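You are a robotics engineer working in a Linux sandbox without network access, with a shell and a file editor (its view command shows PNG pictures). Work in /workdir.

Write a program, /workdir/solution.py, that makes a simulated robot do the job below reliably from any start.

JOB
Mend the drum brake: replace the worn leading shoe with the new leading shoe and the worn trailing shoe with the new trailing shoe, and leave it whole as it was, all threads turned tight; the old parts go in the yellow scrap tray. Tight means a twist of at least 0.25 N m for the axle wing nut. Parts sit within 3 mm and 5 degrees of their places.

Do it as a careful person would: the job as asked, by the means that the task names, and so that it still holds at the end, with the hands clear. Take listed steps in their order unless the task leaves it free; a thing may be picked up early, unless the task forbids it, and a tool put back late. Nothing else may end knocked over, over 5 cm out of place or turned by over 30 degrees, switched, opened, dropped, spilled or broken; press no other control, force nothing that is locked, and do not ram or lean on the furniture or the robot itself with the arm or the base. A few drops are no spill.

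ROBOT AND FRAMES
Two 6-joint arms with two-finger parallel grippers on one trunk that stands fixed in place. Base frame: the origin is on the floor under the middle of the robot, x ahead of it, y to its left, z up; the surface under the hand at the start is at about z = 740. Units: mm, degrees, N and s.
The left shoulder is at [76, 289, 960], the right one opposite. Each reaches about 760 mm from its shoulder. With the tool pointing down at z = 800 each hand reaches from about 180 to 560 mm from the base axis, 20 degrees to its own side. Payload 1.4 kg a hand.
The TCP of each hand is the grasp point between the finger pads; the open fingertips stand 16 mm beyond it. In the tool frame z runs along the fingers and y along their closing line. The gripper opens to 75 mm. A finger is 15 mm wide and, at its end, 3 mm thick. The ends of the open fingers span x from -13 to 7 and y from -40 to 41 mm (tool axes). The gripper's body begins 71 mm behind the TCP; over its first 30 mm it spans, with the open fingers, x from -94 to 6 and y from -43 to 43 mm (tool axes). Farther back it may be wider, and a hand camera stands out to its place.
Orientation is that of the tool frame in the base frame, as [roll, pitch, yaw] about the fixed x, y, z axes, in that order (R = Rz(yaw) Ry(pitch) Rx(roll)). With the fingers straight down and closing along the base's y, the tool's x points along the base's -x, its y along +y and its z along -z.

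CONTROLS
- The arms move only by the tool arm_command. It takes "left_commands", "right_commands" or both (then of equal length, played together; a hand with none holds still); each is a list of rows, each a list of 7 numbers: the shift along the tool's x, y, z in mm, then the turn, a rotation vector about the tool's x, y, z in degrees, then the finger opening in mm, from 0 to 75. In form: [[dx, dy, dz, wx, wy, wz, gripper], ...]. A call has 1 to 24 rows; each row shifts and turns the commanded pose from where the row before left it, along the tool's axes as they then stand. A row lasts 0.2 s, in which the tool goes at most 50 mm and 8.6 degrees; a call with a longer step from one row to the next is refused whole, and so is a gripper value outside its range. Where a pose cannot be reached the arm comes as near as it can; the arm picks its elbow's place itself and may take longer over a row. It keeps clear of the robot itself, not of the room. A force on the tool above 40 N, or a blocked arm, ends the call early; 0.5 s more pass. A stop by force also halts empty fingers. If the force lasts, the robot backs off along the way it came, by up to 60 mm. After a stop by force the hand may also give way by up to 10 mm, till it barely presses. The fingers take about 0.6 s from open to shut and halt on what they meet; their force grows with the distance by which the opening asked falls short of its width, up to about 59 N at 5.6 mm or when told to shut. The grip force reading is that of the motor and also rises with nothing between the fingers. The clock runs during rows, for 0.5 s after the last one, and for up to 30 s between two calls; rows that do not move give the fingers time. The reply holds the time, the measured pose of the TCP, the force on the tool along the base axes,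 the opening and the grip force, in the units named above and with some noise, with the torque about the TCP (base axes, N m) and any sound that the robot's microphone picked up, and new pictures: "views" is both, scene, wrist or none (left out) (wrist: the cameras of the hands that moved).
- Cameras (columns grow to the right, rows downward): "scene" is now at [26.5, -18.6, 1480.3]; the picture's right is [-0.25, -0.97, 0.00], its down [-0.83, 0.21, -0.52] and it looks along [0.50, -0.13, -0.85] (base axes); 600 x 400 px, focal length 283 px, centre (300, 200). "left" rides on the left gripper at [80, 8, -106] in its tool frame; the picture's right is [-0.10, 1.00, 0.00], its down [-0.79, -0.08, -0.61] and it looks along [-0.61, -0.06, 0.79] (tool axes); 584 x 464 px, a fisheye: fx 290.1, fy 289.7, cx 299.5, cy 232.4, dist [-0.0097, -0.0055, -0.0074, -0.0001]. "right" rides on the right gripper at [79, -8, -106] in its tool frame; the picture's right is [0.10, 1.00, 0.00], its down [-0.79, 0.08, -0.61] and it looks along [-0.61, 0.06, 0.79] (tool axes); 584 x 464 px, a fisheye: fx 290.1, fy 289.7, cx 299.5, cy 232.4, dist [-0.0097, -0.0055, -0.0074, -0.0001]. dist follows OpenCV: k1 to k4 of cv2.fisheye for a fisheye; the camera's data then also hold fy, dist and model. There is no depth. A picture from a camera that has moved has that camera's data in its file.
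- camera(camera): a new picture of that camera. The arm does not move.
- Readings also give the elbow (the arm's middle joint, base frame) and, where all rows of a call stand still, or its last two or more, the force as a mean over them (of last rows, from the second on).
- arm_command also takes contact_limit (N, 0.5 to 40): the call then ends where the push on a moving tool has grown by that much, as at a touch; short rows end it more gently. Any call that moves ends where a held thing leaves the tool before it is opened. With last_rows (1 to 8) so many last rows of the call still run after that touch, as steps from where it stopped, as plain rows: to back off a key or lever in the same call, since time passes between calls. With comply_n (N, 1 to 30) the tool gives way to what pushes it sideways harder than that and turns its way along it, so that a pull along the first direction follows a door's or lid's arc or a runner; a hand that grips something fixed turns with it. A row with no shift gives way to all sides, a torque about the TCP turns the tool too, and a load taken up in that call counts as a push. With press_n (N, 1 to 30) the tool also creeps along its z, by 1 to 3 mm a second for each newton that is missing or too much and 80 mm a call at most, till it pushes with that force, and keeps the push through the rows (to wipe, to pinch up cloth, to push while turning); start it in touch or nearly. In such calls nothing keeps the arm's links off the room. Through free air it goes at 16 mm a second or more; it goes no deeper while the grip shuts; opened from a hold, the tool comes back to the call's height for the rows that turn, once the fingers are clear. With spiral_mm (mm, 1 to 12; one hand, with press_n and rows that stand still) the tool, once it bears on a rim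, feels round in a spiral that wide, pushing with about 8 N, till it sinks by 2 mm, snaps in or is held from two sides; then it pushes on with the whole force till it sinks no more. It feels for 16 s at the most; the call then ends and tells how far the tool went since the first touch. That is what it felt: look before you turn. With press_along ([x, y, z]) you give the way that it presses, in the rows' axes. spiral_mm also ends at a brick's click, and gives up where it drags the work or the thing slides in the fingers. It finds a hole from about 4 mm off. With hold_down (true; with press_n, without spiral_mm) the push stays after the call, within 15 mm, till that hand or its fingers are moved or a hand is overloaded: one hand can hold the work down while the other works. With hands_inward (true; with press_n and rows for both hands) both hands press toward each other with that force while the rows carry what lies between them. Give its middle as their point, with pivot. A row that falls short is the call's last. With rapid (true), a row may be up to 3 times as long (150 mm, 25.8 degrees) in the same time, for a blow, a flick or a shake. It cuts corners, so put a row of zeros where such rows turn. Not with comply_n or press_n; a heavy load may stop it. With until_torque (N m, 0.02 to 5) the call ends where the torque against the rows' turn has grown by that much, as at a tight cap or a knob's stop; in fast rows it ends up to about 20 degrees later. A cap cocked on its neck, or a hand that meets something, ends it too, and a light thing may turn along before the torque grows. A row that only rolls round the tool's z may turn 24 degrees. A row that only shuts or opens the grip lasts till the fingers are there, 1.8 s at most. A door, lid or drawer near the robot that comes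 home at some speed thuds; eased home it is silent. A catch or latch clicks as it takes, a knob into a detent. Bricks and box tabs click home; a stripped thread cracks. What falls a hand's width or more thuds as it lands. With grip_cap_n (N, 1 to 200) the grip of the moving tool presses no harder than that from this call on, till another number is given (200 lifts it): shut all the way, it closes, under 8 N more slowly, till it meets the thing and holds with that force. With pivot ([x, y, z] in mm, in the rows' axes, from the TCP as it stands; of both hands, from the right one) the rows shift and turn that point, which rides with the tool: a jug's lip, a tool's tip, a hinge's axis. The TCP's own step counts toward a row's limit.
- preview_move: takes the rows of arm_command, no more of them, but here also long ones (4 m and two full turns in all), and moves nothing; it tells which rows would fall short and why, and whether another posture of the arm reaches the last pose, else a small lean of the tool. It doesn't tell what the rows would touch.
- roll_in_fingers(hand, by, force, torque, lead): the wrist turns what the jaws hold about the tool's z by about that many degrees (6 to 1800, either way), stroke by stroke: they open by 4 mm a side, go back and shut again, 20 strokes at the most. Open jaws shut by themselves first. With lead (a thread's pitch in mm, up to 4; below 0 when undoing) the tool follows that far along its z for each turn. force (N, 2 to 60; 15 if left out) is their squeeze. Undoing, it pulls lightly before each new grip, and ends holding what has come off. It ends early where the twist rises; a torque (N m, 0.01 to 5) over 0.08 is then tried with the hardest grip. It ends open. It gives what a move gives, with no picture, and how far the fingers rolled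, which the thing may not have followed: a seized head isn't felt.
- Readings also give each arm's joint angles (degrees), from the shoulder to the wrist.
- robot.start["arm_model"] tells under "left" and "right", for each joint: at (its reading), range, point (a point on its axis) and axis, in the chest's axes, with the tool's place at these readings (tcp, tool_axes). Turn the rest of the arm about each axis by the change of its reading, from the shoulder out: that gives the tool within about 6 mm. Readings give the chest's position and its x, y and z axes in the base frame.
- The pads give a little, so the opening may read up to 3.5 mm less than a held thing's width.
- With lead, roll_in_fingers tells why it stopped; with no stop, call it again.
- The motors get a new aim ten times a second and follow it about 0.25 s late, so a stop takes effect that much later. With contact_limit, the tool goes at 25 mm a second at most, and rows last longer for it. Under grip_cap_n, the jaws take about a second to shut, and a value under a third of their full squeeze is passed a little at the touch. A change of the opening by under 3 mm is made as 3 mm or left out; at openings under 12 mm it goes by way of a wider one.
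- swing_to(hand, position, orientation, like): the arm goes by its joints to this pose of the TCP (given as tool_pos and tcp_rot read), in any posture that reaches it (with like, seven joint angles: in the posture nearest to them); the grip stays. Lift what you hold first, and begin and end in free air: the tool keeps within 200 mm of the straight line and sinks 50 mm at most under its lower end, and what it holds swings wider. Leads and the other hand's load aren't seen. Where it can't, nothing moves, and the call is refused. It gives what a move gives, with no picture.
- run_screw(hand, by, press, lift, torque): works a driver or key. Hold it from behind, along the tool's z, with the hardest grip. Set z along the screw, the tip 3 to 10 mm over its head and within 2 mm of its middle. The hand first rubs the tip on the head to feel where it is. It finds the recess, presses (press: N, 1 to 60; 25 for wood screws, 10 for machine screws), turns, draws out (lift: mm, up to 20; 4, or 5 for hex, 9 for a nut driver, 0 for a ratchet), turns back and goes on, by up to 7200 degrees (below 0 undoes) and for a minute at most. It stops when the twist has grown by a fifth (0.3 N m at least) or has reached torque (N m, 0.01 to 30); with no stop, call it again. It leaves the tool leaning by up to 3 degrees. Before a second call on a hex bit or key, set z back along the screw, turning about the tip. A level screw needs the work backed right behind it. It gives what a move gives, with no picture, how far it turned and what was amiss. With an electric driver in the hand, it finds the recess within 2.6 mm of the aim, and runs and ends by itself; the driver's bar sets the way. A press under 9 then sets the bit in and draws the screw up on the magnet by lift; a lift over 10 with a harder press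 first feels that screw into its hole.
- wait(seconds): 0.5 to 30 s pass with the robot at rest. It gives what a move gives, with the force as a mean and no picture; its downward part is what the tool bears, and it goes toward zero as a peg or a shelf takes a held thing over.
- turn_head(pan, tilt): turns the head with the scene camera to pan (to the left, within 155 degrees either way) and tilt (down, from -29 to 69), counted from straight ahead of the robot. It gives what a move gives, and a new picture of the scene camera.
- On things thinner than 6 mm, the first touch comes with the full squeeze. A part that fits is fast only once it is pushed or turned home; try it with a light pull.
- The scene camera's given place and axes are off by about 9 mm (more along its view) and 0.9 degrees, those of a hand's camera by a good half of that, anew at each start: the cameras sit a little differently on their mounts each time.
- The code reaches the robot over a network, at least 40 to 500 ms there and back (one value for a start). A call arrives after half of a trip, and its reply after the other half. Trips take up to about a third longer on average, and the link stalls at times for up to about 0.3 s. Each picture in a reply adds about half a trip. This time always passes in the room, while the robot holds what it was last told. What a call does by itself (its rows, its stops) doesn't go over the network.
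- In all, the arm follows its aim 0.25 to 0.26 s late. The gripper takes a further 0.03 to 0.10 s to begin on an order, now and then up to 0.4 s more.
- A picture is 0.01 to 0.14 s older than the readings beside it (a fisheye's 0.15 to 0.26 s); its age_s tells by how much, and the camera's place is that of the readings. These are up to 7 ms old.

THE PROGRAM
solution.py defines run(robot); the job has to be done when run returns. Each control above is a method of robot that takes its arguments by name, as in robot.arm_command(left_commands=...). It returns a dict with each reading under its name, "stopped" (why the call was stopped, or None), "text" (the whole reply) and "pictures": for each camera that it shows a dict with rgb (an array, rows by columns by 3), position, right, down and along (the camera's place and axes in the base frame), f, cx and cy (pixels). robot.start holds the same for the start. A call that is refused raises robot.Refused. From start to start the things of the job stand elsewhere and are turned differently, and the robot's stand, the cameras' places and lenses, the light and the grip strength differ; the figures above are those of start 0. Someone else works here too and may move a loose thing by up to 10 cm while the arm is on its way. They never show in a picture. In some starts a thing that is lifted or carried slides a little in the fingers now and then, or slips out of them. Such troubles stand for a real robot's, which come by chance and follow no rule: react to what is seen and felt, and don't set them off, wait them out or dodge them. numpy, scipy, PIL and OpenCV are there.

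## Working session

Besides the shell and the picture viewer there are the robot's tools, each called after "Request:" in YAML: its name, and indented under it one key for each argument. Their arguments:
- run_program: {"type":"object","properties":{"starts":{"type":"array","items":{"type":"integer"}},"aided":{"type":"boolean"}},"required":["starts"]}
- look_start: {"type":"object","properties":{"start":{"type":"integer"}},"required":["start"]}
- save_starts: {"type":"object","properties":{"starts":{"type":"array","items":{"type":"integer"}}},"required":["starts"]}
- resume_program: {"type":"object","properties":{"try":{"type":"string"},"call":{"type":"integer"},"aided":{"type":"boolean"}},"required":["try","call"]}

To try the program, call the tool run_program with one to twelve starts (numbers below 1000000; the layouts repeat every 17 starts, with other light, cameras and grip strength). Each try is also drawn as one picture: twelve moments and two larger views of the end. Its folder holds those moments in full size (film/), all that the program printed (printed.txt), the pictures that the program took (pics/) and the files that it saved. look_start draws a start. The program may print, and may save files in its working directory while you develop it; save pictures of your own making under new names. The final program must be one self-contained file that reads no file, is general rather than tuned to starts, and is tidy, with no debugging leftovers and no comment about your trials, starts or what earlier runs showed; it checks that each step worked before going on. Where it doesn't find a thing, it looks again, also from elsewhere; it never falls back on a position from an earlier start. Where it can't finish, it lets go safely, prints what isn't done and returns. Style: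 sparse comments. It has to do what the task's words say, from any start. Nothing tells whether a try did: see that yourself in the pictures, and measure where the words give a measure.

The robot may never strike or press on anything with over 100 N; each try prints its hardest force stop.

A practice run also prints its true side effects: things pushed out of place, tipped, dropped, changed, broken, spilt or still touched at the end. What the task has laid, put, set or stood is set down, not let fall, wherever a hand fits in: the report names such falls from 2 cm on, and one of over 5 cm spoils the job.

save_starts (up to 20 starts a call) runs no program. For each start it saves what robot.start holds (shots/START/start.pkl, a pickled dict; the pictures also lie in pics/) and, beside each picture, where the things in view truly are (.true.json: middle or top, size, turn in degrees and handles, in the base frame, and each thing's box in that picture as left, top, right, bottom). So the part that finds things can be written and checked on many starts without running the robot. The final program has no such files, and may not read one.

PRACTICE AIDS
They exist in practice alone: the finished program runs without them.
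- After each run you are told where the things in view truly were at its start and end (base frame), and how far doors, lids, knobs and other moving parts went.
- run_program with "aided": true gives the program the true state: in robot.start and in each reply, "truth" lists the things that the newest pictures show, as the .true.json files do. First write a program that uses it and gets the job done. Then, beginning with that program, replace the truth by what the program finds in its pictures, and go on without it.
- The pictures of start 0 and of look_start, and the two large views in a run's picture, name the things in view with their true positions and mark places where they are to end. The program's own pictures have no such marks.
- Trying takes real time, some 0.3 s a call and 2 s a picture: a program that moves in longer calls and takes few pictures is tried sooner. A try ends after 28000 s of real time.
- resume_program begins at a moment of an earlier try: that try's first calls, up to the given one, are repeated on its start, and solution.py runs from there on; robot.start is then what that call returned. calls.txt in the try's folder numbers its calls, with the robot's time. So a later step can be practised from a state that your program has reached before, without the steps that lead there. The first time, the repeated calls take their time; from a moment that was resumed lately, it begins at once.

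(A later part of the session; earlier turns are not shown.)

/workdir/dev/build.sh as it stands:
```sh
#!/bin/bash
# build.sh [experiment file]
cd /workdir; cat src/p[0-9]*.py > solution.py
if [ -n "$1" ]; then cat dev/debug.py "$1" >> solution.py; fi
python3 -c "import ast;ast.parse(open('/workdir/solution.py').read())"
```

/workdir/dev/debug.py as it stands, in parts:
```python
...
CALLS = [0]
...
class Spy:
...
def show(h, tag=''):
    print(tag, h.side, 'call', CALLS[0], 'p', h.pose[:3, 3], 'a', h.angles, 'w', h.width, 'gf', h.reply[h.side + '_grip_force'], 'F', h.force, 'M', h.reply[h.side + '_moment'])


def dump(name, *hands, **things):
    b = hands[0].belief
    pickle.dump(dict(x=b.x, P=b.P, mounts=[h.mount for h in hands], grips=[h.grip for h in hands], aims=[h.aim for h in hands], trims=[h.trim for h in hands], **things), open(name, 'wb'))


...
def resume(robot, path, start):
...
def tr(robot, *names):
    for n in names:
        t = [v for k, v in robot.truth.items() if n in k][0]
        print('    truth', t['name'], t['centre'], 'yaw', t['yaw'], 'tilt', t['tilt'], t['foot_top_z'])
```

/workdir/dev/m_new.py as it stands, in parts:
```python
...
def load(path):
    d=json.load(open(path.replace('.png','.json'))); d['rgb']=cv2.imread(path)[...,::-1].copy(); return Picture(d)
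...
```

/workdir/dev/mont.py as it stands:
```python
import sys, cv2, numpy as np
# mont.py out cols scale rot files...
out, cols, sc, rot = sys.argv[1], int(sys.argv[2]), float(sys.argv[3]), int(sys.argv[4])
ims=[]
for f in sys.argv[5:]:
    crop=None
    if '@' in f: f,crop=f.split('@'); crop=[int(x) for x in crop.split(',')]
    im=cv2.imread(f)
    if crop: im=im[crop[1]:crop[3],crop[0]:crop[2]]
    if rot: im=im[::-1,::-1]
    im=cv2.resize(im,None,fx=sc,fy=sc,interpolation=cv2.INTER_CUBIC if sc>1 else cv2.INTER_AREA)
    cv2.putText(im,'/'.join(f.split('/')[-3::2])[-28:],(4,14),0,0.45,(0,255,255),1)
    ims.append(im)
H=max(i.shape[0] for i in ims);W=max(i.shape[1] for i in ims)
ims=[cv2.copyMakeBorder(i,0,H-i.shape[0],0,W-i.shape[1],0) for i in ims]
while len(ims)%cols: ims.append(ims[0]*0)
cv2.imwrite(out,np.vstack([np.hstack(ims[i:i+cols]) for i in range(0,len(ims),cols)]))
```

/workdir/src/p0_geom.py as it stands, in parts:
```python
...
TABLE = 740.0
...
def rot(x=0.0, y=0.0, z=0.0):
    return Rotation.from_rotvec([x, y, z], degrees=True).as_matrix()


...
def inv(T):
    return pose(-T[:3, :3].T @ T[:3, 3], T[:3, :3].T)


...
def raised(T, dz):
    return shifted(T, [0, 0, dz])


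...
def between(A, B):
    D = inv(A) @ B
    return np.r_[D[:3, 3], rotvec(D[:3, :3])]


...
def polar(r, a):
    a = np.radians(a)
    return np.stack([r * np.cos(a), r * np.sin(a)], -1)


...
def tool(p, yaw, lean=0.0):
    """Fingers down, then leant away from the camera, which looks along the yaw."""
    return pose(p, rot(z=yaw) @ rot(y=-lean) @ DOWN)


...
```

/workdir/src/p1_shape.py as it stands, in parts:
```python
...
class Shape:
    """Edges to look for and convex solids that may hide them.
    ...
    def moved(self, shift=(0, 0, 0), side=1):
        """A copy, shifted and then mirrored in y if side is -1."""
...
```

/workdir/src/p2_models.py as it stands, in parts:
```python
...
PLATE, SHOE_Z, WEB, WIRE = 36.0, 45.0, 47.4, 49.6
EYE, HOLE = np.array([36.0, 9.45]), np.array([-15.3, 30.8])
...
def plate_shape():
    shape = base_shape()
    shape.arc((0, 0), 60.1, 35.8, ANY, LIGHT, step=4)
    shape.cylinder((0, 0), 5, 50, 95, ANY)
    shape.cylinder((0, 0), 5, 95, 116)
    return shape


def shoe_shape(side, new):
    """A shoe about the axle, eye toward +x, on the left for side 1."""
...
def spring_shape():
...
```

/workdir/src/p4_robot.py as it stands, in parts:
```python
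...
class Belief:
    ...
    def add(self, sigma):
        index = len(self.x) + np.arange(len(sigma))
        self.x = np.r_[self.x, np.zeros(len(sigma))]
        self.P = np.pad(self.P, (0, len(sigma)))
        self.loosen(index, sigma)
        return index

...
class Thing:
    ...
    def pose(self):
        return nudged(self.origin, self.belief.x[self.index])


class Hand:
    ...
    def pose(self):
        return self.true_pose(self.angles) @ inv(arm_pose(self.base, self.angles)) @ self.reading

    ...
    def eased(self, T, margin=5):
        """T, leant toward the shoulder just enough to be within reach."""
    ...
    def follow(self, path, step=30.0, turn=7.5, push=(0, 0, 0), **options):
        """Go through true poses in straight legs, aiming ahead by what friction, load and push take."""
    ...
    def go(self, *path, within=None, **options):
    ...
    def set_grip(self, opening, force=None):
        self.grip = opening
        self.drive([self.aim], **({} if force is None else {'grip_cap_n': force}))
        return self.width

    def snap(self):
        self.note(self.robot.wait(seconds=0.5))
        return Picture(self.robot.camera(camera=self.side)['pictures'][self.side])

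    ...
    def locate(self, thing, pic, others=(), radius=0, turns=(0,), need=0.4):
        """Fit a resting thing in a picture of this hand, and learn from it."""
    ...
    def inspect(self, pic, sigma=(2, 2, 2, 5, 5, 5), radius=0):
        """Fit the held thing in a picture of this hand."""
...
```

View /tmp/a.png

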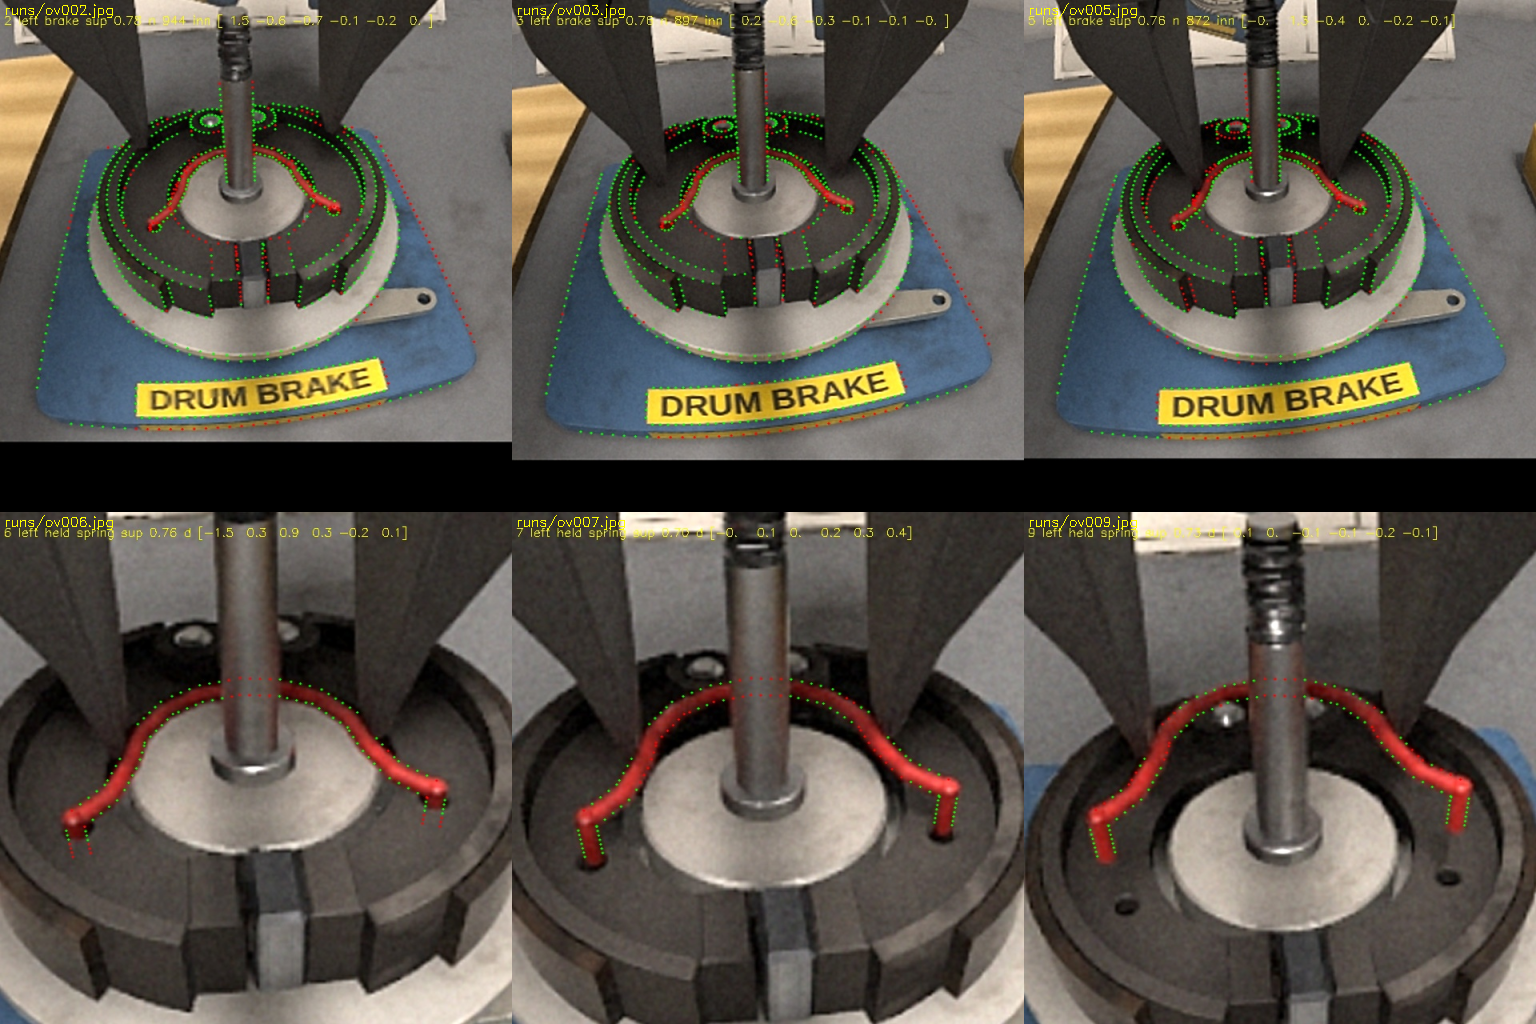

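```bash
cd /workdir; cat > dev/x11.py <<'E'


def run(robot):
    robot = Spy(robot)
    path = '/workdir/runs/017_start8/s426.pkl'
    B, L, R, brake = resume(robot, path, 8)
    shoes = Shape(*[shoe_shape(s, False).moved([0, 0, SHOE_Z]) for s in (1, -1)])
    brake.shape = Shape(plate_shape(), shoes)
    spring = Thing(B, 'spring', spring_shape())
    L.held, L.in_hand = spring, pickle.load(open(path, 'rb'))['in_hand']
    def look():
        p = L.snap(); L.inspect(p); L.locate(brake, p, others=[(L.held.shape, L.pose @ L.in_hand)])
    def rel(tag):
        print(tag, between(brake.pose @ pose([0, 0, WIRE]), L.pose @ L.in_hand), 'w', L.width, 'F', L.force, 'call', CALLS[0])
    def G(d):
        return brake.pose @ pose(np.add(d, [0, 0, WIRE])) @ inv(L.in_hand)
    for dx, dy in ((0, 0), (1.2, 0), (0, 1.2), (-2, 0), (0, -2), (2.5, 0), (0, 0)):
        print('OFFSET', dx, dy)
        L.go(G([dx, dy, 12]), within=0.7, step=3); look(); L.go(G([dx, dy, 10.5]), within=0.7, step=3); rel('above')
        L.go(G([dx, dy, -1]), step=0.7); rel('down'); look(); rel('seen'); tr(robot, 'spring', 'worn l', 'worn t')
    L.go(G([0, 0, 14]), step=2); L.go(L.eased(G([0, 0, 95])), step=15)
    spot = pose([300, 270, TABLE + 10], rot(z=-10))
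    T = spot @ inv(L.in_hand)
    L.go(raised(T, 130), raised(T, 20)); L.inspect(L.snap()); T = spot @ inv(L.in_hand)
    L.go(raised(T, -1), step=2); L.inspect(L.snap()); tr(robot, 'spring')
    L.set_grip(56); L.go(raised(T, 25), step=4); L.snap(); tr(robot, 'spring')
    L.held = None
    L.go(raised(T, 140))
    dump('s%d.pkl' % CALLS[0], L, R, brake=brake.origin)
E
dev/build.sh dev/x11.py
```

```text
(no output)
```

Request:
resume_program:
  try: "runs/017_start8"
  call: 426
  aided: true

```text
start 8: the program ran to its end; ended at 758 s after 122 calls; force stops 0; side effects: none; picture: runs/018_start8/film.png
truly, at the start (base frame, mm): brake back plate middle [485.0, 77.0, 798.0], turned -90.0 degrees; new leading shoe middle [381.0, 373.0, 755.0], turned -4.0 degrees; new trailing shoe middle [475.0, 328.0, 758.0], turned 90.0 degrees; brake drum middle [485.0, 77.0, 807.0], turned -90.0 degrees; axle wing nut middle [485.0, 77.0, 849.0], turned -90.0 degrees; tray top [435.0, -164.0, 744.0], turned -107.0 degrees; yellow scrap tray middle [435.0, -164.0, 757.0], turned -107.0 degrees; brake parts board middle [545.0, 342.0, 749.0], turned -90.0 degrees
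truly, at the end (base frame, mm): brake back plate middle [285.0, 269.0, 798.0], turned -80.0 degrees; new leading shoe middle [380.0, 413.0, 754.0], turned 16.0 degrees; new trailing shoe middle [479.0, 369.0, 758.0], turned 83.0 degrees; red horseshoe spring middle [288.0, 270.0, 785.0], turned -80.0 degrees; brake drum middle [173.0, 160.0, 770.0], turned -71.0 degrees; axle wing nut middle [178.0, 159.0, 812.0], turned -47.0 degrees; worn leading shoe middle [289.0, 243.0, 785.0], turned -80.0 degrees; worn trailing shoe middle [280.0, 295.0, 785.0], turned 100.0 degrees; tray top [435.0, -164.0, 744.0], turned -107.0 degrees; yellow scrap tray middle [435.0, -164.0, 757.0], turned -107.0 degrees; brake parts board middle [550.0, 375.0, 749.0], turned -97.0 degrees
 [ 0.3 -0.4 -0.1] call 515
  see 24 left brake sup 0.67 n 763 inn [ 1.1  1.1 -0.3 -0.  -0.   0.2] at [491.4  74.6 739.9] 0.3 call 515
seen [ 1.3 -0.4 12.3  0.2 -0.6 -0.6] w 9.9 F [-8.5  3.7 13.5] call 515
    truth red horseshoe spring [489.0, 77.0, 785.0] yaw -91.0 tilt 0 [780.0, 791.0]
    truth worn leading shoe [485.0, 51.0, 785.0] yaw -90.0 tilt 0 [776.0, 794.0]
    truth worn trailing shoe [485.0, 104.0, 785.0] yaw 89.0 tilt 180 [776.0, 794.0]
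OFFSET 0 0
  see 25 left held spring sup 0.17 d [0. 0. 0. 0. 0. 0.] at [492.1  73.4 802. ] [0.1 0.1 0.2] call 524
  see 26 left brake sup 0.68 n 762 inn [-0.5 -0.5  0.1  0.1 -0.  -0. ] at [491.4  74.6 739.9] 0.3 call 524
above [ 0.9 -0.7 12.2 -0.2 -0.4  0. ] w 9.9 F [-3.   2.   6.7] call 531
down [ 1.4 -0.4 12.   0.1 -0.8  0.3] w 9.9 F [-7.5  4.5 11.6] call 532
  see 27 left held spring sup 0.09 d [0. 0. 0. 0. 0. 0.] at [493.   74.  801.5] [ 0.2 -0.6  0.6] call 534
  see 28 left brake sup 0.66 n 760 inn [-0.1  0.1 -0.2  0.   0.  -0. ] at [491.4  74.6 739.9] 0.3 call 534
seen [ 1.4 -0.4 12.1  0.1 -0.9  0.3] w 9.9 F [-7.8  3.9 12. ] call 534
    truth red horseshoe spring [489.0, 77.0, 785.0] yaw -91.0 tilt 0 [780.0, 791.0]
    truth worn leading shoe [485.0, 51.0, 785.0] yaw -90.0 tilt 0 [776.0, 794.0]
    truth worn trailing shoe [485.0, 104.0, 785.0] yaw 89.0 tilt 180 [776.0, 794.0]
  call 537 arm_command {'left hand out of reach, approached as far as the arm can': "row 12 (row 12: the arm would meet the robot's body; short by 14.0 mm and 0.0 degrees)"}
  see 29 left held spring sup 0.00 d [0. 0. 0. 0. 0. 0.] at [292.7 267.6 831.1] [-0.2  2.1 -9.6] call 539
  call 540 arm_command {'stopped': 'stopped in row 4 (left hand): the held thing left the tool; the commanded pose is now the measured one', 'stopped in row 4 (left hand)': 'the held thing left the tool; the commanded pose is now the measured one'}
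  see 30 left held spring sup 0.04 d [0. 0. 0. 0. 0. 0.] at [286.5 260.2 877.4] [-1.5  4.7 -9.9] call 542
    truth red horseshoe spring [288.0, 270.0, 785.0] yaw -80.0 tilt 0 [780.0, 791.0]
  call 544 arm_command {'left hand out of reach, approached as far as the arm can': "row 14 (row 14: the arm would meet the robot's body; short by 4.0 mm and 0.0 degrees)"}
  call 545 arm_command {'left hand out of reach, approached as far as the arm can': "row 1 (row 1: the arm would meet the robot's body; short by 4.0 mm and 0.0 degrees)"}
    truth red horseshoe spring [288.0, 270.0, 785.0] yaw -80.0 tilt 0 [780.0, 791.0]
```

```bash
cd /workdir; grep -v "  see" runs/018*/printed.txt; ls runs/018*/*.pkl
```

```text
OFFSET 0 0
above [-0.3  0.1  9.9  0.   0.2  0. ] w 44.6 F [-0.9  0.1  0.7] call 436
down [ 0.3  0.4  0.6 -0.1  0.1  0.1] w 44.6 F [-1.9  1.6  0.7] call 437
seen [-0.2  0.2  1.   0.4 -0.1  0.3] w 44.6 F [-1.6  1.   0.3] call 439
    truth red horseshoe spring [489.0, 78.0, 785.0] yaw -90.0 tilt 0 [779.0, 791.0]
    truth worn leading shoe [485.0, 51.0, 785.0] yaw -90.0 tilt 0 [776.0, 794.0]
    truth worn trailing shoe [484.0, 104.0, 785.0] yaw 89.0 tilt 180 [776.0, 794.0]
OFFSET 1.2 0
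above [ 1.4  0.2 10.6 -0.   0.  -0.1] w 44.6 F [-0.3  0.3  0.4] call 448
down [ 4.2 -0.6  7.2 -0.3 -0.6 -0.1] w 44.6 F [-1.7  1.2  0.5] call 449
seen [ 4.   0.   7.5 -0.1  4.9 -0.1] w 44.6 F [-1.1  0.7  0.3] call 451
    truth red horseshoe spring [492.0, 77.0, 792.0] yaw -90.0 tilt 5 [784.0, 799.0]
    truth worn leading shoe [485.0, 51.0, 785.0] yaw -90.0 tilt 0 [776.0, 794.0]
    truth worn trailing shoe [485.0, 104.0, 785.0] yaw 89.0 tilt 180 [776.0, 794.0]
OFFSET 0 1.2
above [ 0.1  1.2 11.3 -0.2 -0.1 -0. ] w 44.6 F [ 0.4  0.3 -0.7] call 461
down [ 2.   1.   5.9 -0.2 -0.4  0.1] w 43.9 F [-0.5  0.3  0.8] call 462
seen [ 1.3  1.4  5.7 -0.4  8.8 -0.8] w 43.9 F [-1.2  0.6  0.1] call 464
    truth red horseshoe spring [489.0, 79.0, 790.0] yaw -90.0 tilt 8 [782.0, 799.0]
    truth worn leading shoe [485.0, 51.0, 785.0] yaw -90.0 tilt 0 [776.0, 794.0]
    truth worn trailing shoe [485.0, 104.0, 785.0] yaw 89.0 tilt 180 [776.0, 794.0]
OFFSET -2 0
  call 465 arm_command {'stopped': 'stopped in row 3 (left hand): the held thing left the tool; the commanded pose is now the measured one', 'stopped in row 3 (left hand)': 'the held thing left the tool; the commanded pose is now the measured one'}
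above [ 0.7 -0.8 12.5 -0.2 -0.6  0. ] w 9.9 F [1.4 0.  0.6] call 474
down [ 0.9 -0.8 12.3 -0.1 -0.9  0.2] w 9.9 F [-3.   1.6  5.6] call 475
seen [ 1.1 -0.5 12.6 -0.  -1.   0.2] w 9.9 F [-2.4  1.4  5.9] call 477
    truth red horseshoe spring [490.0, 76.0, 789.0] yaw -92.0 tilt 12 [778.0, 799.0]
    truth worn leading shoe [485.0, 51.0, 785.0] yaw -90.0 tilt 0 [776.0, 794.0]
    truth worn trailing shoe [484.0, 104.0, 785.0] yaw 89.0 tilt 180 [776.0, 794.0]
OFFSET 0 -2
above [ 0.6 -0.9 12.5  0.2 -0.2  0.2] w 9.9 F [-2.   2.1  3.2] call 493
down [ 1.  -1.4 12.3  0.2 -0.4  0.2] w 9.9 F [-5.2  2.9  9.5] call 494
seen [ 1.1 -0.4 12.5  0.4 -0.5  0.2] w 9.9 F [-5.5  4.   8.8] call 496
    truth red horseshoe spring [490.0, 76.0, 789.0] yaw -92.0 tilt 12 [778.0, 799.0]
    truth worn leading shoe [485.0, 51.0, 785.0] yaw -90.0 tilt 0 [776.0, 794.0]
    truth worn trailing shoe [484.0, 104.0, 785.0] yaw 89.0 tilt 180 [776.0, 794.0]
OFFSET 2.5 0
above [ 1.9  0.8 12.3  0.2 -0.   0.1] w 9.9 F [-5.   0.8  7.2] call 512
down [ 2.4  1.  11.9  0.3 -0.6 -0.3] w 9.9 F [-11.1   5.9  13.6] call 513
seen [ 1.3 -0.4 12.3  0.2 -0.6 -0.6] w 9.9 F [-8.5  3.7 13.5] call 515
    truth red horseshoe spring [489.0, 77.0, 785.0] yaw -91.0 tilt 0 [780.0, 791.0]
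    truth worn leading shoe [485.0, 51.0, 785.0] yaw -90.0 tilt 0 [776.0, 794.0]
    truth worn trailing shoe [485.0, 104.0, 785.0] yaw 89.0 tilt 180 [776.0, 794.0]
OFFSET 0 0
above [ 0.9 -0.7 12.2 -0.2 -0.4  0. ] w 9.9 F [-3.   2.   6.7] call 531
down [ 1.4 -0.4 12.   0.1 -0.8  0.3] w 9.9 F [-7.5  4.5 11.6] call 532
seen [ 1.4 -0.4 12.1  0.1 -0.9  0.3] w 9.9 F [-7.8  3.9 12. ] call 534
    truth red horseshoe spring [489.0, 77.0, 785.0] yaw -91.0 tilt 0 [780.0, 791.0]
    truth worn leading shoe [485.0, 51.0, 785.0] yaw -90.0 tilt 0 [776.0, 794.0]
    truth worn trailing shoe [485.0, 104.0, 785.0] yaw 89.0 tilt 180 [776.0, 794.0]
  call 537 arm_command {'left hand out of reach, approached as far as the arm can': "row 12 (row 12: the arm would meet the robot's body; short by 14.0 mm and 0.0 degrees)"}
  call 540 arm_command {'stopped': 'stopped in row 4 (left hand): the held thing left the tool; the commanded pose is now the measured one', 'stopped in row 4 (left hand)': 'the held thing left the tool; the commanded pose is now the measured one'}
    truth red horseshoe spring [288.0, 270.0, 785.0] yaw -80.0 tilt 0 [780.0, 791.0]
  call 544 arm_command {'left hand out of reach, approached as far as the arm can': "row 14 (row 14: the arm would meet the robot's body; short by 4.0 mm and 0.0 degrees)"}
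  call 545 arm_command {'left hand out of reach, approached as far as the arm can': "row 1 (row 1: the arm would meet the robot's body; short by 4.0 mm and 0.0 degrees)"}
    truth red horseshoe spring [288.0, 270.0, 785.0] yaw -80.0 tilt 0 [780.0, 791.0]
runs/018_start8/log.pkl
runs/018_start8/s548.pkl
```

```bash
cd /workdir; cat > dev/x11.py <<'E'


def run(robot):
    robot = Spy(robot)
    path = '/workdir/runs/017_start8/s426.pkl'
    B, L, R, brake = resume(robot, path, 8)
    shoes = [shoe_shape(s, False).moved([0, 0, SHOE_Z]) for s in (1, -1)]
    brake.shape = Shape(plate_shape(), *shoes)
    spring = Thing(B, 'spring', spring_shape())
    L.held, L.in_hand = spring, pickle.load(open(path, 'rb'))['in_hand']
    def look():
        p = L.snap()
        if L.held: L.inspect(p)
        L.locate(brake, p, others=[(L.held.shape, L.pose @ L.in_hand)] if L.held else [], radius=6)
    T = brake.pose @ pose([0, 0, WIRE]) @ inv(L.in_hand)
    L.go(raised(T, 95), step=15)
    spot = pose([325, 235, TABLE + 6.6], rot(z=-10) @ rot(y=12))
    T = spot @ inv(L.in_hand)
    L.go(raised(T, 130), raised(T, 15)); L.inspect(L.snap()); T = spot @ inv(L.in_hand)
    L.go(raised(T, -1), step=2); L.inspect(L.snap()); tr(robot, 'spring'); show(L)
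    L.set_grip(56); L.go(raised(T, 25), step=4); L.snap(); tr(robot, 'spring')
    L.held = None
    L.go(raised(T, 140))
    dump('s%d.pkl' % CALLS[0], L, R, brake=brake.origin)
    seat = lambda: brake.pose @ pose([0, 0, SHOE_Z])
    grip = tool([*polar(47.9, 70), 3], -20, 20) @ pose([0, 0, -16]); grip = raised(grip, 6.1 * np.sin(np.radians(20)))
    L.grip = 21
    L.go(L.eased(raised(seat() @ grip, 90))); look()
    L.go(raised(seat() @ grip, 16), within=1, step=10); look()
    L.go(raised(seat() @ grip, 10), within=1, step=4)
    L.go(raised(seat() @ grip, -1.5), step=1.5); look(); print('miss', between(seat() @ grip, L.pose))
    L.set_grip(0, 200); show(L, 'grip'); look(); print('miss', between(seat() @ grip, L.pose)); tr(robot, 'worn t')
    shoe = Thing(B, 'shoe', shoe_shape(1, False))
    L.held, L.in_hand = shoe, inv(L.pose) @ seat()
    brake.shape = Shape(plate_shape(), shoes[1])
    T = L.pose
    for z in (6, 14, 26, 40):
        if L.go(raised(T, z), step=1.5): return
        look(); show(L, z); print('rel', between(seat(), L.pose @ L.in_hand)); tr(robot, 'worn t', 'back plate')
    dump('s%d.pkl' % CALLS[0], L, R, brake=brake.origin, in_hand=L.in_hand)
E
dev/build.sh dev/x11.py
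```

```text
(no output)
```

Request:
resume_program:
  try: "runs/017_start8"
  call: 426
  aided: true

```text
start 8: the program ran to its end; ended at 642 s after 41 calls; force stops 0; side effects: br worn1 is still touched; picture: runs/019_start8/film.png
truly, at the start (base frame, mm): brake back plate middle [485.0, 77.0, 798.0], turned -90.0 degrees; new leading shoe middle [381.0, 373.0, 755.0], turned -4.0 degrees; new trailing shoe middle [475.0, 328.0, 758.0], turned 90.0 degrees; brake drum middle [485.0, 77.0, 807.0], turned -90.0 degrees; axle wing nut middle [485.0, 77.0, 849.0], turned -90.0 degrees; tray top [435.0, -164.0, 744.0], turned -107.0 degrees; yellow scrap tray middle [435.0, -164.0, 757.0], turned -107.0 degrees; brake parts board middle [545.0, 342.0, 749.0], turned -90.0 degrees
truly, at the end (base frame, mm): brake back plate middle [485.0, 77.0, 798.0], turned -90.0 degrees; new leading shoe middle [381.0, 373.0, 755.0], turned -4.0 degrees; new trailing shoe middle [475.0, 328.0, 758.0], turned 90.0 degrees; red horseshoe spring middle [317.0, 234.0, 742.0], turned -100.0 degrees; brake drum middle [287.0, 119.0, 770.0], turned -91.0 degrees; axle wing nut middle [287.0, 119.0, 812.0], turned -57.0 degrees; worn leading shoe middle [484.0, 51.0, 785.0], turned -90.0 degrees; worn trailing shoe middle [482.0, 107.0, 818.0], turned 88.0 degrees; tray top [435.0, -164.0, 744.0], turned -107.0 degrees; brake parts board middle [545.0, 342.0, 749.0], turned -90.0 degrees; yellow scrap tray middle [435.0, -164.0, 757.0], turned -107.0 degrees; drum brake leaflet middle [825.0, 62.0, 873.0], turned -92.0 degrees
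] w 7.3 gf 50.8 F [-2.3  1.   0.3] M [0.01, -0.01, 0.04]
  see 6 left brake sup 0.75 n 768 inn [ 0.  -0.2 -0.3 -0.1 -0.1  0. ] at [491.5  74.5 739.9] 0.4 call 455
miss [-0.   0.8 -1.6 -0.   0.1  0.1]
    truth worn trailing shoe [485.0, 104.0, 785.0] yaw 88.0 tilt 180 [776.0, 794.0]
  see 7 left held shoe sup 0.73 d [-1.1  1.2  1.2 -0.5  0.7 -0.9] at [490.7  76.1 787.8] [-0.2  1.1 -0.5] call 458
  see 8 left brake sup 0.85 n 546 inn [ 0.3  0.3  0.1  0.  -0.   0. ] at [491.5  74.5 739.9] 0.4 call 458
6 left call 458 p [502.4 122.5 808.3] a [-20.8  49.   61.6  55.5   0.3  -0.4] w 7.3 gf 50.6 F [ 1.3 -0.4 -0.8] M [0.04, 0.02, 0.02]
rel [-1.2  1.5  2.8 -0.3  0.8 -0.9]
    truth worn trailing shoe [485.0, 105.0, 787.0] yaw 88.0 tilt 180 [777.0, 796.0]
    truth brake back plate [485.0, 77.0, 798.0] yaw -90.0 tilt 0 [740.0, 856.0]
  see 9 left held shoe sup 0.85 d [ 0.5  0.1 -0.7  0.7 -0.2 -1.4] at [490.9  76.3 795.6] [ 0.5  0.9 -1.9] call 461
  see 10 left brake sup 0.88 n 535 inn [-0.2  0.4  0.3  0.1  0.   0. ] at [491.5  74.5 739.9] 0.4 call 461
14 left call 461 p [502.6 122.5 816.5] a [-20.8  48.3  60.7  57.1   0.3  -0.5] w 7.3 gf 50.5 F [-0.2  0.  -0.9] M [0.01, -0.03, -0.01]
rel [-0.6  1.6 10.3  0.4  0.7 -2.3]
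    truth worn trailing shoe [485.0, 105.0, 795.0] yaw 88.0 tilt 179 [786.0, 805.0]
    truth brake back plate [485.0, 77.0, 798.0] yaw -90.0 tilt 0 [740.0, 856.0]
  see 11 left held shoe sup 0.87 d [ 0.2 -0.2  0.1 -0.4 -0.1  0.2] at [489.   77.4 805.2] [ 0.2  1.3 -1.7] call 464
  see 12 left brake sup 0.89 n 526 inn [0.1 0.6 0.1 0.  0.  0. ] at [491.5  74.5 739.9] 0.4 call 464
26 left call 464 p [500.4 123.4 826.3] a [-20.7  47.4  59.9  59.3   0.3  -0.5] w 7.3 gf 50.9 F [ 0.6 -0.5 -0.7] M [0.03, 0.0, 0.0]
rel [-2.8  2.5 20.2  0.1  1.  -2.1]
    truth worn trailing shoe [482.0, 106.0, 805.0] yaw 88.0 tilt 179 [795.0, 815.0]
    truth brake back plate [485.0, 77.0, 798.0] yaw -90.0 tilt 0 [740.0, 856.0]
  see 13 left held shoe sup 0.87 d [-0.1  0.   0.3 -0.2 -0.  -0.1] at [488.6  77.9 818.2] [ 0.4  1.5 -1.7] call 467
  see 14 left brake sup 0.90 n 512 inn [-0.1  0.3 -0.1  0.1  0.   0.1] at [491.5  74.5 739.9] 0.4 call 467
40 left call 467 p [500.3 124.2 839.4] a [-20.7  46.8  57.8  62.3   0.1  -0.5] w 7.3 gf 51.0 F [ 1.4 -0.3 -0.7] M [-0.02, 0.01, -0.01]
rel [-3.2  3.3 33.4  0.2  1.3 -2.1]
    truth worn trailing shoe [482.0, 107.0, 818.0] yaw 88.0 tilt 179 [808.0, 828.0]
    truth brake back plate [485.0, 77.0, 798.0] yaw -90.0 tilt 0 [740.0, 856.0]
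```

```bash
cd /workdir; head -22 runs/019*/printed.txt; ls runs/019*/*.pkl; python3 dev/mont.py /tmp/a.png 3 0.8 0 runs/019*/ov0{02,04,06,08,12,14}.jpg
```

```text
  see 1 left held spring sup 0.99 d [ 0.4 -0.  -0.2 -0.3 -0.3 -0.2] at [325.1 234.9 763.5] [  0.9  11.8 -10.1] call 431
  see 2 left held spring sup 0.99 d [ 0.1  0.  -0.2  0.5 -0.4  0.6] at [324.2 234.7 746.3] [ 1.5 11.6 -9.3] call 434
    truth red horseshoe spring [317.0, 234.0, 743.0] yaw -100.0 tilt 11 [734.0, 753.0]
 left call 434 p [329.6 233.6 762.2] a [-12.9  26.6 113.2  37.6   0.    2.1] w 44.6 gf 27.3 F [-0.2  0.   0.3] M [-0.01, 0.03, 0.02]
    truth red horseshoe spring [317.0, 234.0, 742.0] yaw -100.0 tilt 12 [732.0, 752.0]
  see 3 left brake sup 0.89 n 879 inn [-0.7 -0.3 -0.2  0.1  0.1 -0.3] at [491.5  74.5 739.9] 0.4 call 442
  see 4 left brake sup 0.85 n 812 inn [ 0.9 -1.4 -0.7 -0.  -0.   0.1] at [491.5  74.5 739.9] 0.4 call 446
  see 5 left brake sup 0.82 n 768 inn [ 0.4  0.2  0.1 -0.  -0.   0.1] at [491.5  74.5 739.9] 0.4 call 452
miss [ 1.   0.1 -1.7  0.1  0.1  0.1]
grip left call 453 p [502.3 121.9 806.2] a [-20.9  48.9  62.1  54.8   0.4  -0.4] w 7.3 gf 50.8 F [-2.3  1.   0.3] M [0.01, -0.01, 0.04]
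  see 6 left brake sup 0.75 n 768 inn [ 0.  -0.2 -0.3 -0.1 -0.1  0. ] at [491.5  74.5 739.9] 0.4 call 455
miss [-0.   0.8 -1.6 -0.   0.1  0.1]
    truth worn trailing shoe [485.0, 104.0, 785.0] yaw 88.0 tilt 180 [776.0, 794.0]
  see 7 left held shoe sup 0.73 d [-1.1  1.2  1.2 -0.5  0.7 -0.9] at [490.7  76.1 787.8] [-0.2  1.1 -0.5] call 458
  see 8 left brake sup 0.85 n 546 inn [ 0.3  0.3  0.1  0.  -0.   0. ] at [491.5  74.5 739.9] 0.4 call 458
6 left call 458 p [502.4 122.5 808.3] a [-20.8  49.   61.6  55.5   0.3  -0.4] w 7.3 gf 50.6 F [ 1.3 -0.4 -0.8] M [0.04, 0.02, 0.02]
rel [-1.2  1.5  2.8 -0.3  0.8 -0.9]
    truth worn trailing shoe [485.0, 105.0, 787.0] yaw 88.0 tilt 180 [777.0, 796.0]
    truth brake back plate [485.0, 77.0, 798.0] yaw -90.0 tilt 0 [740.0, 856.0]
  see 9 left held shoe sup 0.85 d [ 0.5  0.1 -0.7  0.7 -0.2 -1.4] at [490.9  76.3 795.6] [ 0.5  0.9 -1.9] call 461
  see 10 left brake sup 0.88 n 535 inn [-0.2  0.4  0.3  0.1  0.   0. ] at [491.5  74.5 739.9] 0.4 call 461
14 left call 461 p [502.6 122.5 816.5] a [-20.8  48.3  60.7  57.1   0.3  -0.5] w 7.3 gf 50.5 F [-0.2  0.  -0.9] M [0.01, -0.03, -0.01]
runs/019_start8/log.pkl
runs/019_start8/s439.pkl
runs/019_start8/s467.pkl
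```

View /tmp/a.png

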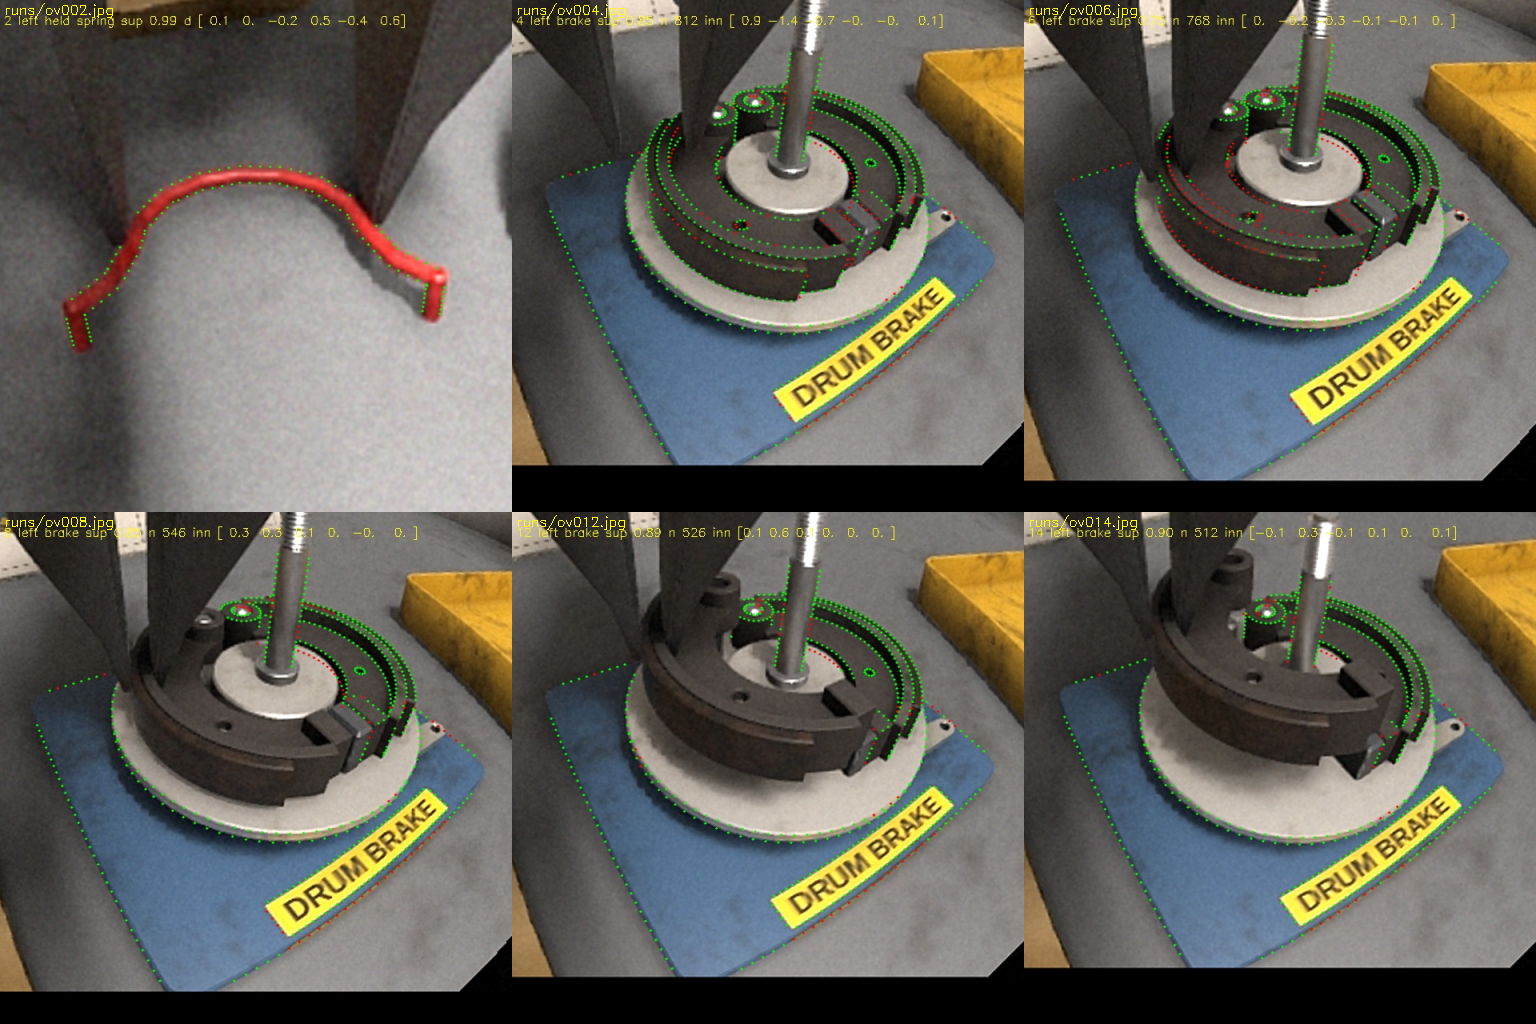

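```bash
cd /workdir; cat > dev/x12.py <<'E'


def run(robot):
    robot = Spy(robot)
    path = '/workdir/runs/019_start8/s467.pkl'
    B, L, R, brake = resume(robot, path, 8)
    shoes = [shoe_shape(s, False).moved([0, 0, SHOE_Z]) for s in (1, -1)]
    brake.shape = Shape(plate_shape(), shoes[1])
    shoe = Thing(B, 'shoe', shoe_shape(1, False))
    L.held, L.in_hand, L.load = shoe, pickle.load(open(path, 'rb'))['in_hand'], 0.8
    def look():
        p = L.snap()
        if L.held: L.inspect(p)
        L.locate(brake, p, others=[(L.held.shape, L.pose @ L.in_hand)] if L.held else [], radius=6)
    E = pose([*EYE, 0])
    def off():
        return between(brake.pose @ pose([0, 0, SHOE_Z]) @ E, L.pose @ L.in_hand @ E)
    def rel(tag):
        print(tag, off(), 'w', L.width, 'F', L.force, 'call', CALLS[0])
    def G(d):
        return brake.pose @ pose(np.add(d, [0, 0, SHOE_Z])) @ E @ pose(R=rot(z=-2)) @ inv(E) @ inv(L.in_hand)
    for dx, dy in ((0, 0), (1.2, 0), (0, 1.2), (-1.5, 0), (0, -2), (-2.5, 0), (2, 2)):
        print('OFFSET', dx, dy)
        if L.go(G([dx, dy, 23]), within=1, step=2): return
        look(); L.go(G([dx, dy, 21]), within=0.7, step=3); rel('above')
        L.go(G([dx, dy, 13]), step=0.7); rel('down'); look(); rel('seen')
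        if off()[2] > 15.5:
            a = np.arange(1, 22)
            L.follow([G([*(np.array([dx, dy]) + polar(0.2 * k, 52 * k)), 12]) for k in a] + [G([dx, dy, 12])]); look(); rel('searched')
        tr(robot, 'worn t')
    L.go(G([0, 0, 40]), step=3)
    dump('s%d.pkl' % CALLS[0], L, R, brake=brake.origin, in_hand=L.in_hand)
E
dev/build.sh dev/x12.py
```

```text
(no output)
```

Request:
resume_program:
  try: "runs/019_start8"
  call: 467
  aided: true

```text
start 8: the program ran to its end; ended at 840 s after 119 calls; force stops 0; side effects: br worn1 is still touched; picture: runs/020_start8/film.png
truly, at the start (base frame, mm): brake back plate middle [485.0, 77.0, 798.0], turned -90.0 degrees; new leading shoe middle [381.0, 373.0, 755.0], turned -4.0 degrees; new trailing shoe middle [475.0, 328.0, 758.0], turned 90.0 degrees; brake drum middle [485.0, 77.0, 807.0], turned -90.0 degrees; axle wing nut middle [485.0, 77.0, 849.0], turned -90.0 degrees; tray top [435.0, -164.0, 744.0], turned -107.0 degrees; yellow scrap tray middle [435.0, -164.0, 757.0], turned -107.0 degrees; brake parts board middle [545.0, 342.0, 749.0], turned -90.0 degrees
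truly, at the end (base frame, mm): brake back plate middle [485.0, 77.0, 798.0], turned -90.0 degrees; new leading shoe middle [381.0, 373.0, 755.0], turned -4.0 degrees; new trailing shoe middle [475.0, 328.0, 758.0], turned 90.0 degrees; red horseshoe spring middle [317.0, 234.0, 742.0], turned -100.0 degrees; brake drum middle [287.0, 119.0, 770.0], turned -91.0 degrees; axle wing nut middle [287.0, 119.0, 812.0], turned -57.0 degrees; worn leading shoe middle [484.0, 51.0, 785.0], turned -90.0 degrees; worn trailing shoe middle [485.0, 107.0, 823.0], turned 88.0 degrees; tray top [435.0, -164.0, 744.0], turned -107.0 degrees; brake parts board middle [545.0, 342.0, 749.0], turned -90.0 degrees; yellow scrap tray middle [435.0, -164.0, 757.0], turned -107.0 degrees; drum brake leaflet middle [825.0, 62.0, 873.0], turned -92.0 degrees
call 552
  see 27 left held shoe sup 0.86 d [ 0.  -0.1 -0.1 -0.  -0.  -0.2] at [491.1  75.5 793.8] [ 0.6  0.3 -2.1] call 556
  see 28 left brake sup 0.89 n 542 inn [-0.  -0.2 -0.1 -0.  -0.  -0. ] at [491.5  74.5 739.9] 0.3 call 556
searched [-0.1 -0.2  8.9  0.5  0.2 -2.4] w 7.3 F [ 1.5 -0.8 -0.8] call 556
    truth worn trailing shoe [485.0, 105.0, 794.0] yaw 88.0 tilt 180 [785.0, 804.0]
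OFFSET -2.5 0
  see 29 left held shoe sup 0.86 d [ 0.1 -0.  -0.1  0.1 -0.   0.2] at [489.5  75.9 809.1] [ 0.4  0.2 -1.4] call 560
  see 30 left brake sup 0.87 n 523 inn [ 0.2  0.3  0.1 -0.  -0.   0. ] at [491.5  74.5 739.9] 0.3 call 560
above [-2.3 -0.  21.4  0.  -0.2 -1.9] w 7.3 F [ 0.1  0.1 -1.4] call 562
down [-1.4 -1.  17.5 -0.3 -0.5 -2. ] w 7.3 F [-1.3 -0.1 -1. ] call 563
  see 31 left held shoe sup 0.85 d [-0.1  0.1  0.2 -0.  -0.1  0.1] at [490.   74.7 802.2] [-0.2 -0.3 -1.6] call 565
  see 32 left brake sup 0.88 n 529 inn [-0.4 -0.5 -0.2 -0.   0.  -0.1] at [491.5  74.5 739.9] 0.3 call 565
seen [-1.1 -0.3 17.8 -0.3 -0.6 -1.8] w 7.3 F [ 0.2  0.  -0.2] call 565
  see 33 left held shoe sup 0.85 d [ 0.2 -0.1 -0.1 -0.1 -0.2 -0. ] at [491.5  76.  795. ] [-0.2 -0.3 -1.5] call 569
  see 34 left brake sup 0.87 n 538 inn [ 0.1  0.4 -0.1 -0.   0.  -0. ] at [491.5  74.5 739.9] 0.3 call 569
searched [-0.1 -0.  10.4 -0.3 -0.5 -1.9] w 7.3 F [ 1.6 -0.7 -0.7] call 569
    truth worn trailing shoe [485.0, 104.0, 795.0] yaw 88.0 tilt 179 [785.0, 805.0]
OFFSET 2 2
  see 35 left held shoe sup 0.82 d [-0.1  0.   0.1  0.  -0.   0.1] at [493.8  77.8 808.4] [-0.   0.2 -1.5] call 575
  see 36 left brake sup 0.93 n 526 inn [ 0.7  1.2 -0.2  0.1  0.   0.1] at [491.5  74.5 739.9] 0.3 call 575
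above [ 2.2  1.9 21.2  0.   0.1 -2.1] w 7.3 F [-0.4 -0.1 -0.4] call 578
down [ 4.1  1.1 19.1 -0.2 -0.4 -2. ] w 7.3 F [ 0.4 -0.8  1.4] call 579
  see 37 left held shoe sup 0.89 d [ 0.1 -0.1 -0.  -0.1 -0.2 -0.1] at [495.6  76.7 803.7] [-0.3 -0.3 -1.7] call 581
  see 38 left brake sup 0.92 n 541 inn [ 0.1 -0.1  0.1  0.  -0.   0. ] at [491.5  74.5 739.9] 0.3 call 581
seen [ 4.1  1.1 18.9 -0.4 -0.5 -2.1] w 7.3 F [ 0.6 -0.5  1.3] call 581
  see 39 left held shoe sup 0.86 d [ 0.1 -0.1  0.2 -0.5 -0.3 -0. ] at [498.6  76.  802.9] [-1.3 -1.3 -1.8] call 585
  see 40 left brake sup 0.91 n 543 inn [-0.5 -0.7 -0.2 -0.   0.  -0.1] at [491.5  74.5 739.9] 0.3 call 585
searched [ 7.7  1.  18.9 -1.4 -1.5 -2.1] w 7.3 F [ 0.7 -0.3  1.1] call 585
    truth worn trailing shoe [492.0, 106.0, 803.0] yaw 88.0 tilt 178 [792.0, 814.0]
```

```bash
cd /workdir; grep -v "  see" runs/020*/printed.txt; ls runs/020*/*.pkl
```

```text
OFFSET 0 0
above [ 0.3 -0.5 21.3 -0.1  0.  -1.9] w 7.3 F [ 1.2  0.7 -0.6] call 481
down [ 0.1 -0.2 14.3  0.  -0.  -1.9] w 7.3 F [ 0.6  0.2 -1. ] call 482
seen [ 0.  -0.  14.8 -0.2 -0.2 -1.9] w 7.3 F [ 0.4  0.1 -0.4] call 484
    truth worn trailing shoe [485.0, 104.0, 800.0] yaw 88.0 tilt 179 [790.0, 809.0]
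OFFSET 1.2 0
above [ 1.4  0.1 21.2  0.  -0.  -1.8] w 7.3 F [ 0.3 -0.4 -1.4] call 489
down [ 1.  -0.7 17.9 -0.2 -0.1 -2. ] w 7.3 F [0.3 1.3 1.5] call 490
seen [ 1.2 -0.7 18.1 -0.3 -0.2 -1.9] w 7.3 F [-0.2  0.2  0.9] call 492
searched [-0.  -0.  10.4 -0.3  0.1 -2.1] w 7.3 F [ 0.1  0.1 -0.6] call 496
    truth worn trailing shoe [485.0, 105.0, 795.0] yaw 88.0 tilt 179 [786.0, 805.0]
OFFSET 0 1.2
above [ 0.   1.2 21.2  0.  -0.1 -2. ] w 7.3 F [ 1.3  0.3 -0.4] call 508
down [ 0.3  0.3 17.  -0.1 -0.3 -2.1] w 7.3 F [-0.8  0.2  1.1] call 509
seen [ 0.4  0.4 16.8 -0.2 -0.4 -2. ] w 7.3 F [-1.2  0.5 -0.8] call 511
searched [-0.1  0.2  9.6 -0.3 -0.  -2.1] w 7.3 F [ 0.1  0.  -0.9] call 515
    truth worn trailing shoe [485.0, 105.0, 794.0] yaw 88.0 tilt 179 [785.0, 804.0]
OFFSET -1.5 0
above [-1.9 -0.2 19.6  0.2  0.1 -2.1] w 7.3 F [ 1.1  0.1 -0.8] call 528
down [ 0.3 -0.5 16.9 -0.  -0.4 -2. ] w 7.3 F [1.  0.3 0. ] call 529
seen [ 0.2 -0.4 17.  -0.1 -0.5 -2. ] w 7.3 F [0.2 0.1 0.3] call 531
searched [-0.2 -0.   9.6  0.  -0.2 -2.3] w 7.3 F [-0.1 -0.  -0.7] call 535
    truth worn trailing shoe [485.0, 105.0, 794.0] yaw 88.0 tilt 179 [785.0, 804.0]
OFFSET 0 -2
above [ 1.1 -1.9 22.1 -0.1 -0.2 -2.1] w 7.3 F [ 0.1 -0.1 -0.2] call 549
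down [ 1.1 -0.8 18.2 -0.1 -0.1 -1.9] w 7.3 F [ 1.1 -0.7  0.6] call 550
seen [ 0.3 -2.  18.6 -0.2 -0.2 -1.9] w 7.3 F [-0.7  0.4 -0.3] call 552
searched [-0.1 -0.2  8.9  0.5  0.2 -2.4] w 7.3 F [ 1.5 -0.8 -0.8] call 556
    truth worn trailing shoe [485.0, 105.0, 794.0] yaw 88.0 tilt 180 [785.0, 804.0]
OFFSET -2.5 0
above [-2.3 -0.  21.4  0.  -0.2 -1.9] w 7.3 F [ 0.1  0.1 -1.4] call 562
down [-1.4 -1.  17.5 -0.3 -0.5 -2. ] w 7.3 F [-1.3 -0.1 -1. ] call 563
seen [-1.1 -0.3 17.8 -0.3 -0.6 -1.8] w 7.3 F [ 0.2  0.  -0.2] call 565
searched [-0.1 -0.  10.4 -0.3 -0.5 -1.9] w 7.3 F [ 1.6 -0.7 -0.7] call 569
    truth worn trailing shoe [485.0, 104.0, 795.0] yaw 88.0 tilt 179 [785.0, 805.0]
OFFSET 2 2
above [ 2.2  1.9 21.2  0.   0.1 -2.1] w 7.3 F [-0.4 -0.1 -0.4] call 578
down [ 4.1  1.1 19.1 -0.2 -0.4 -2. ] w 7.3 F [ 0.4 -0.8  1.4] call 579
seen [ 4.1  1.1 18.9 -0.4 -0.5 -2.1] w 7.3 F [ 0.6 -0.5  1.3] call 581
searched [ 7.7  1.  18.9 -1.4 -1.5 -2.1] w 7.3 F [ 0.7 -0.3  1.1] call 585
    truth worn trailing shoe [492.0, 106.0, 803.0] yaw 88.0 tilt 178 [792.0, 814.0]
runs/020_start8/log.pkl
runs/020_start8/s586.pkl
```

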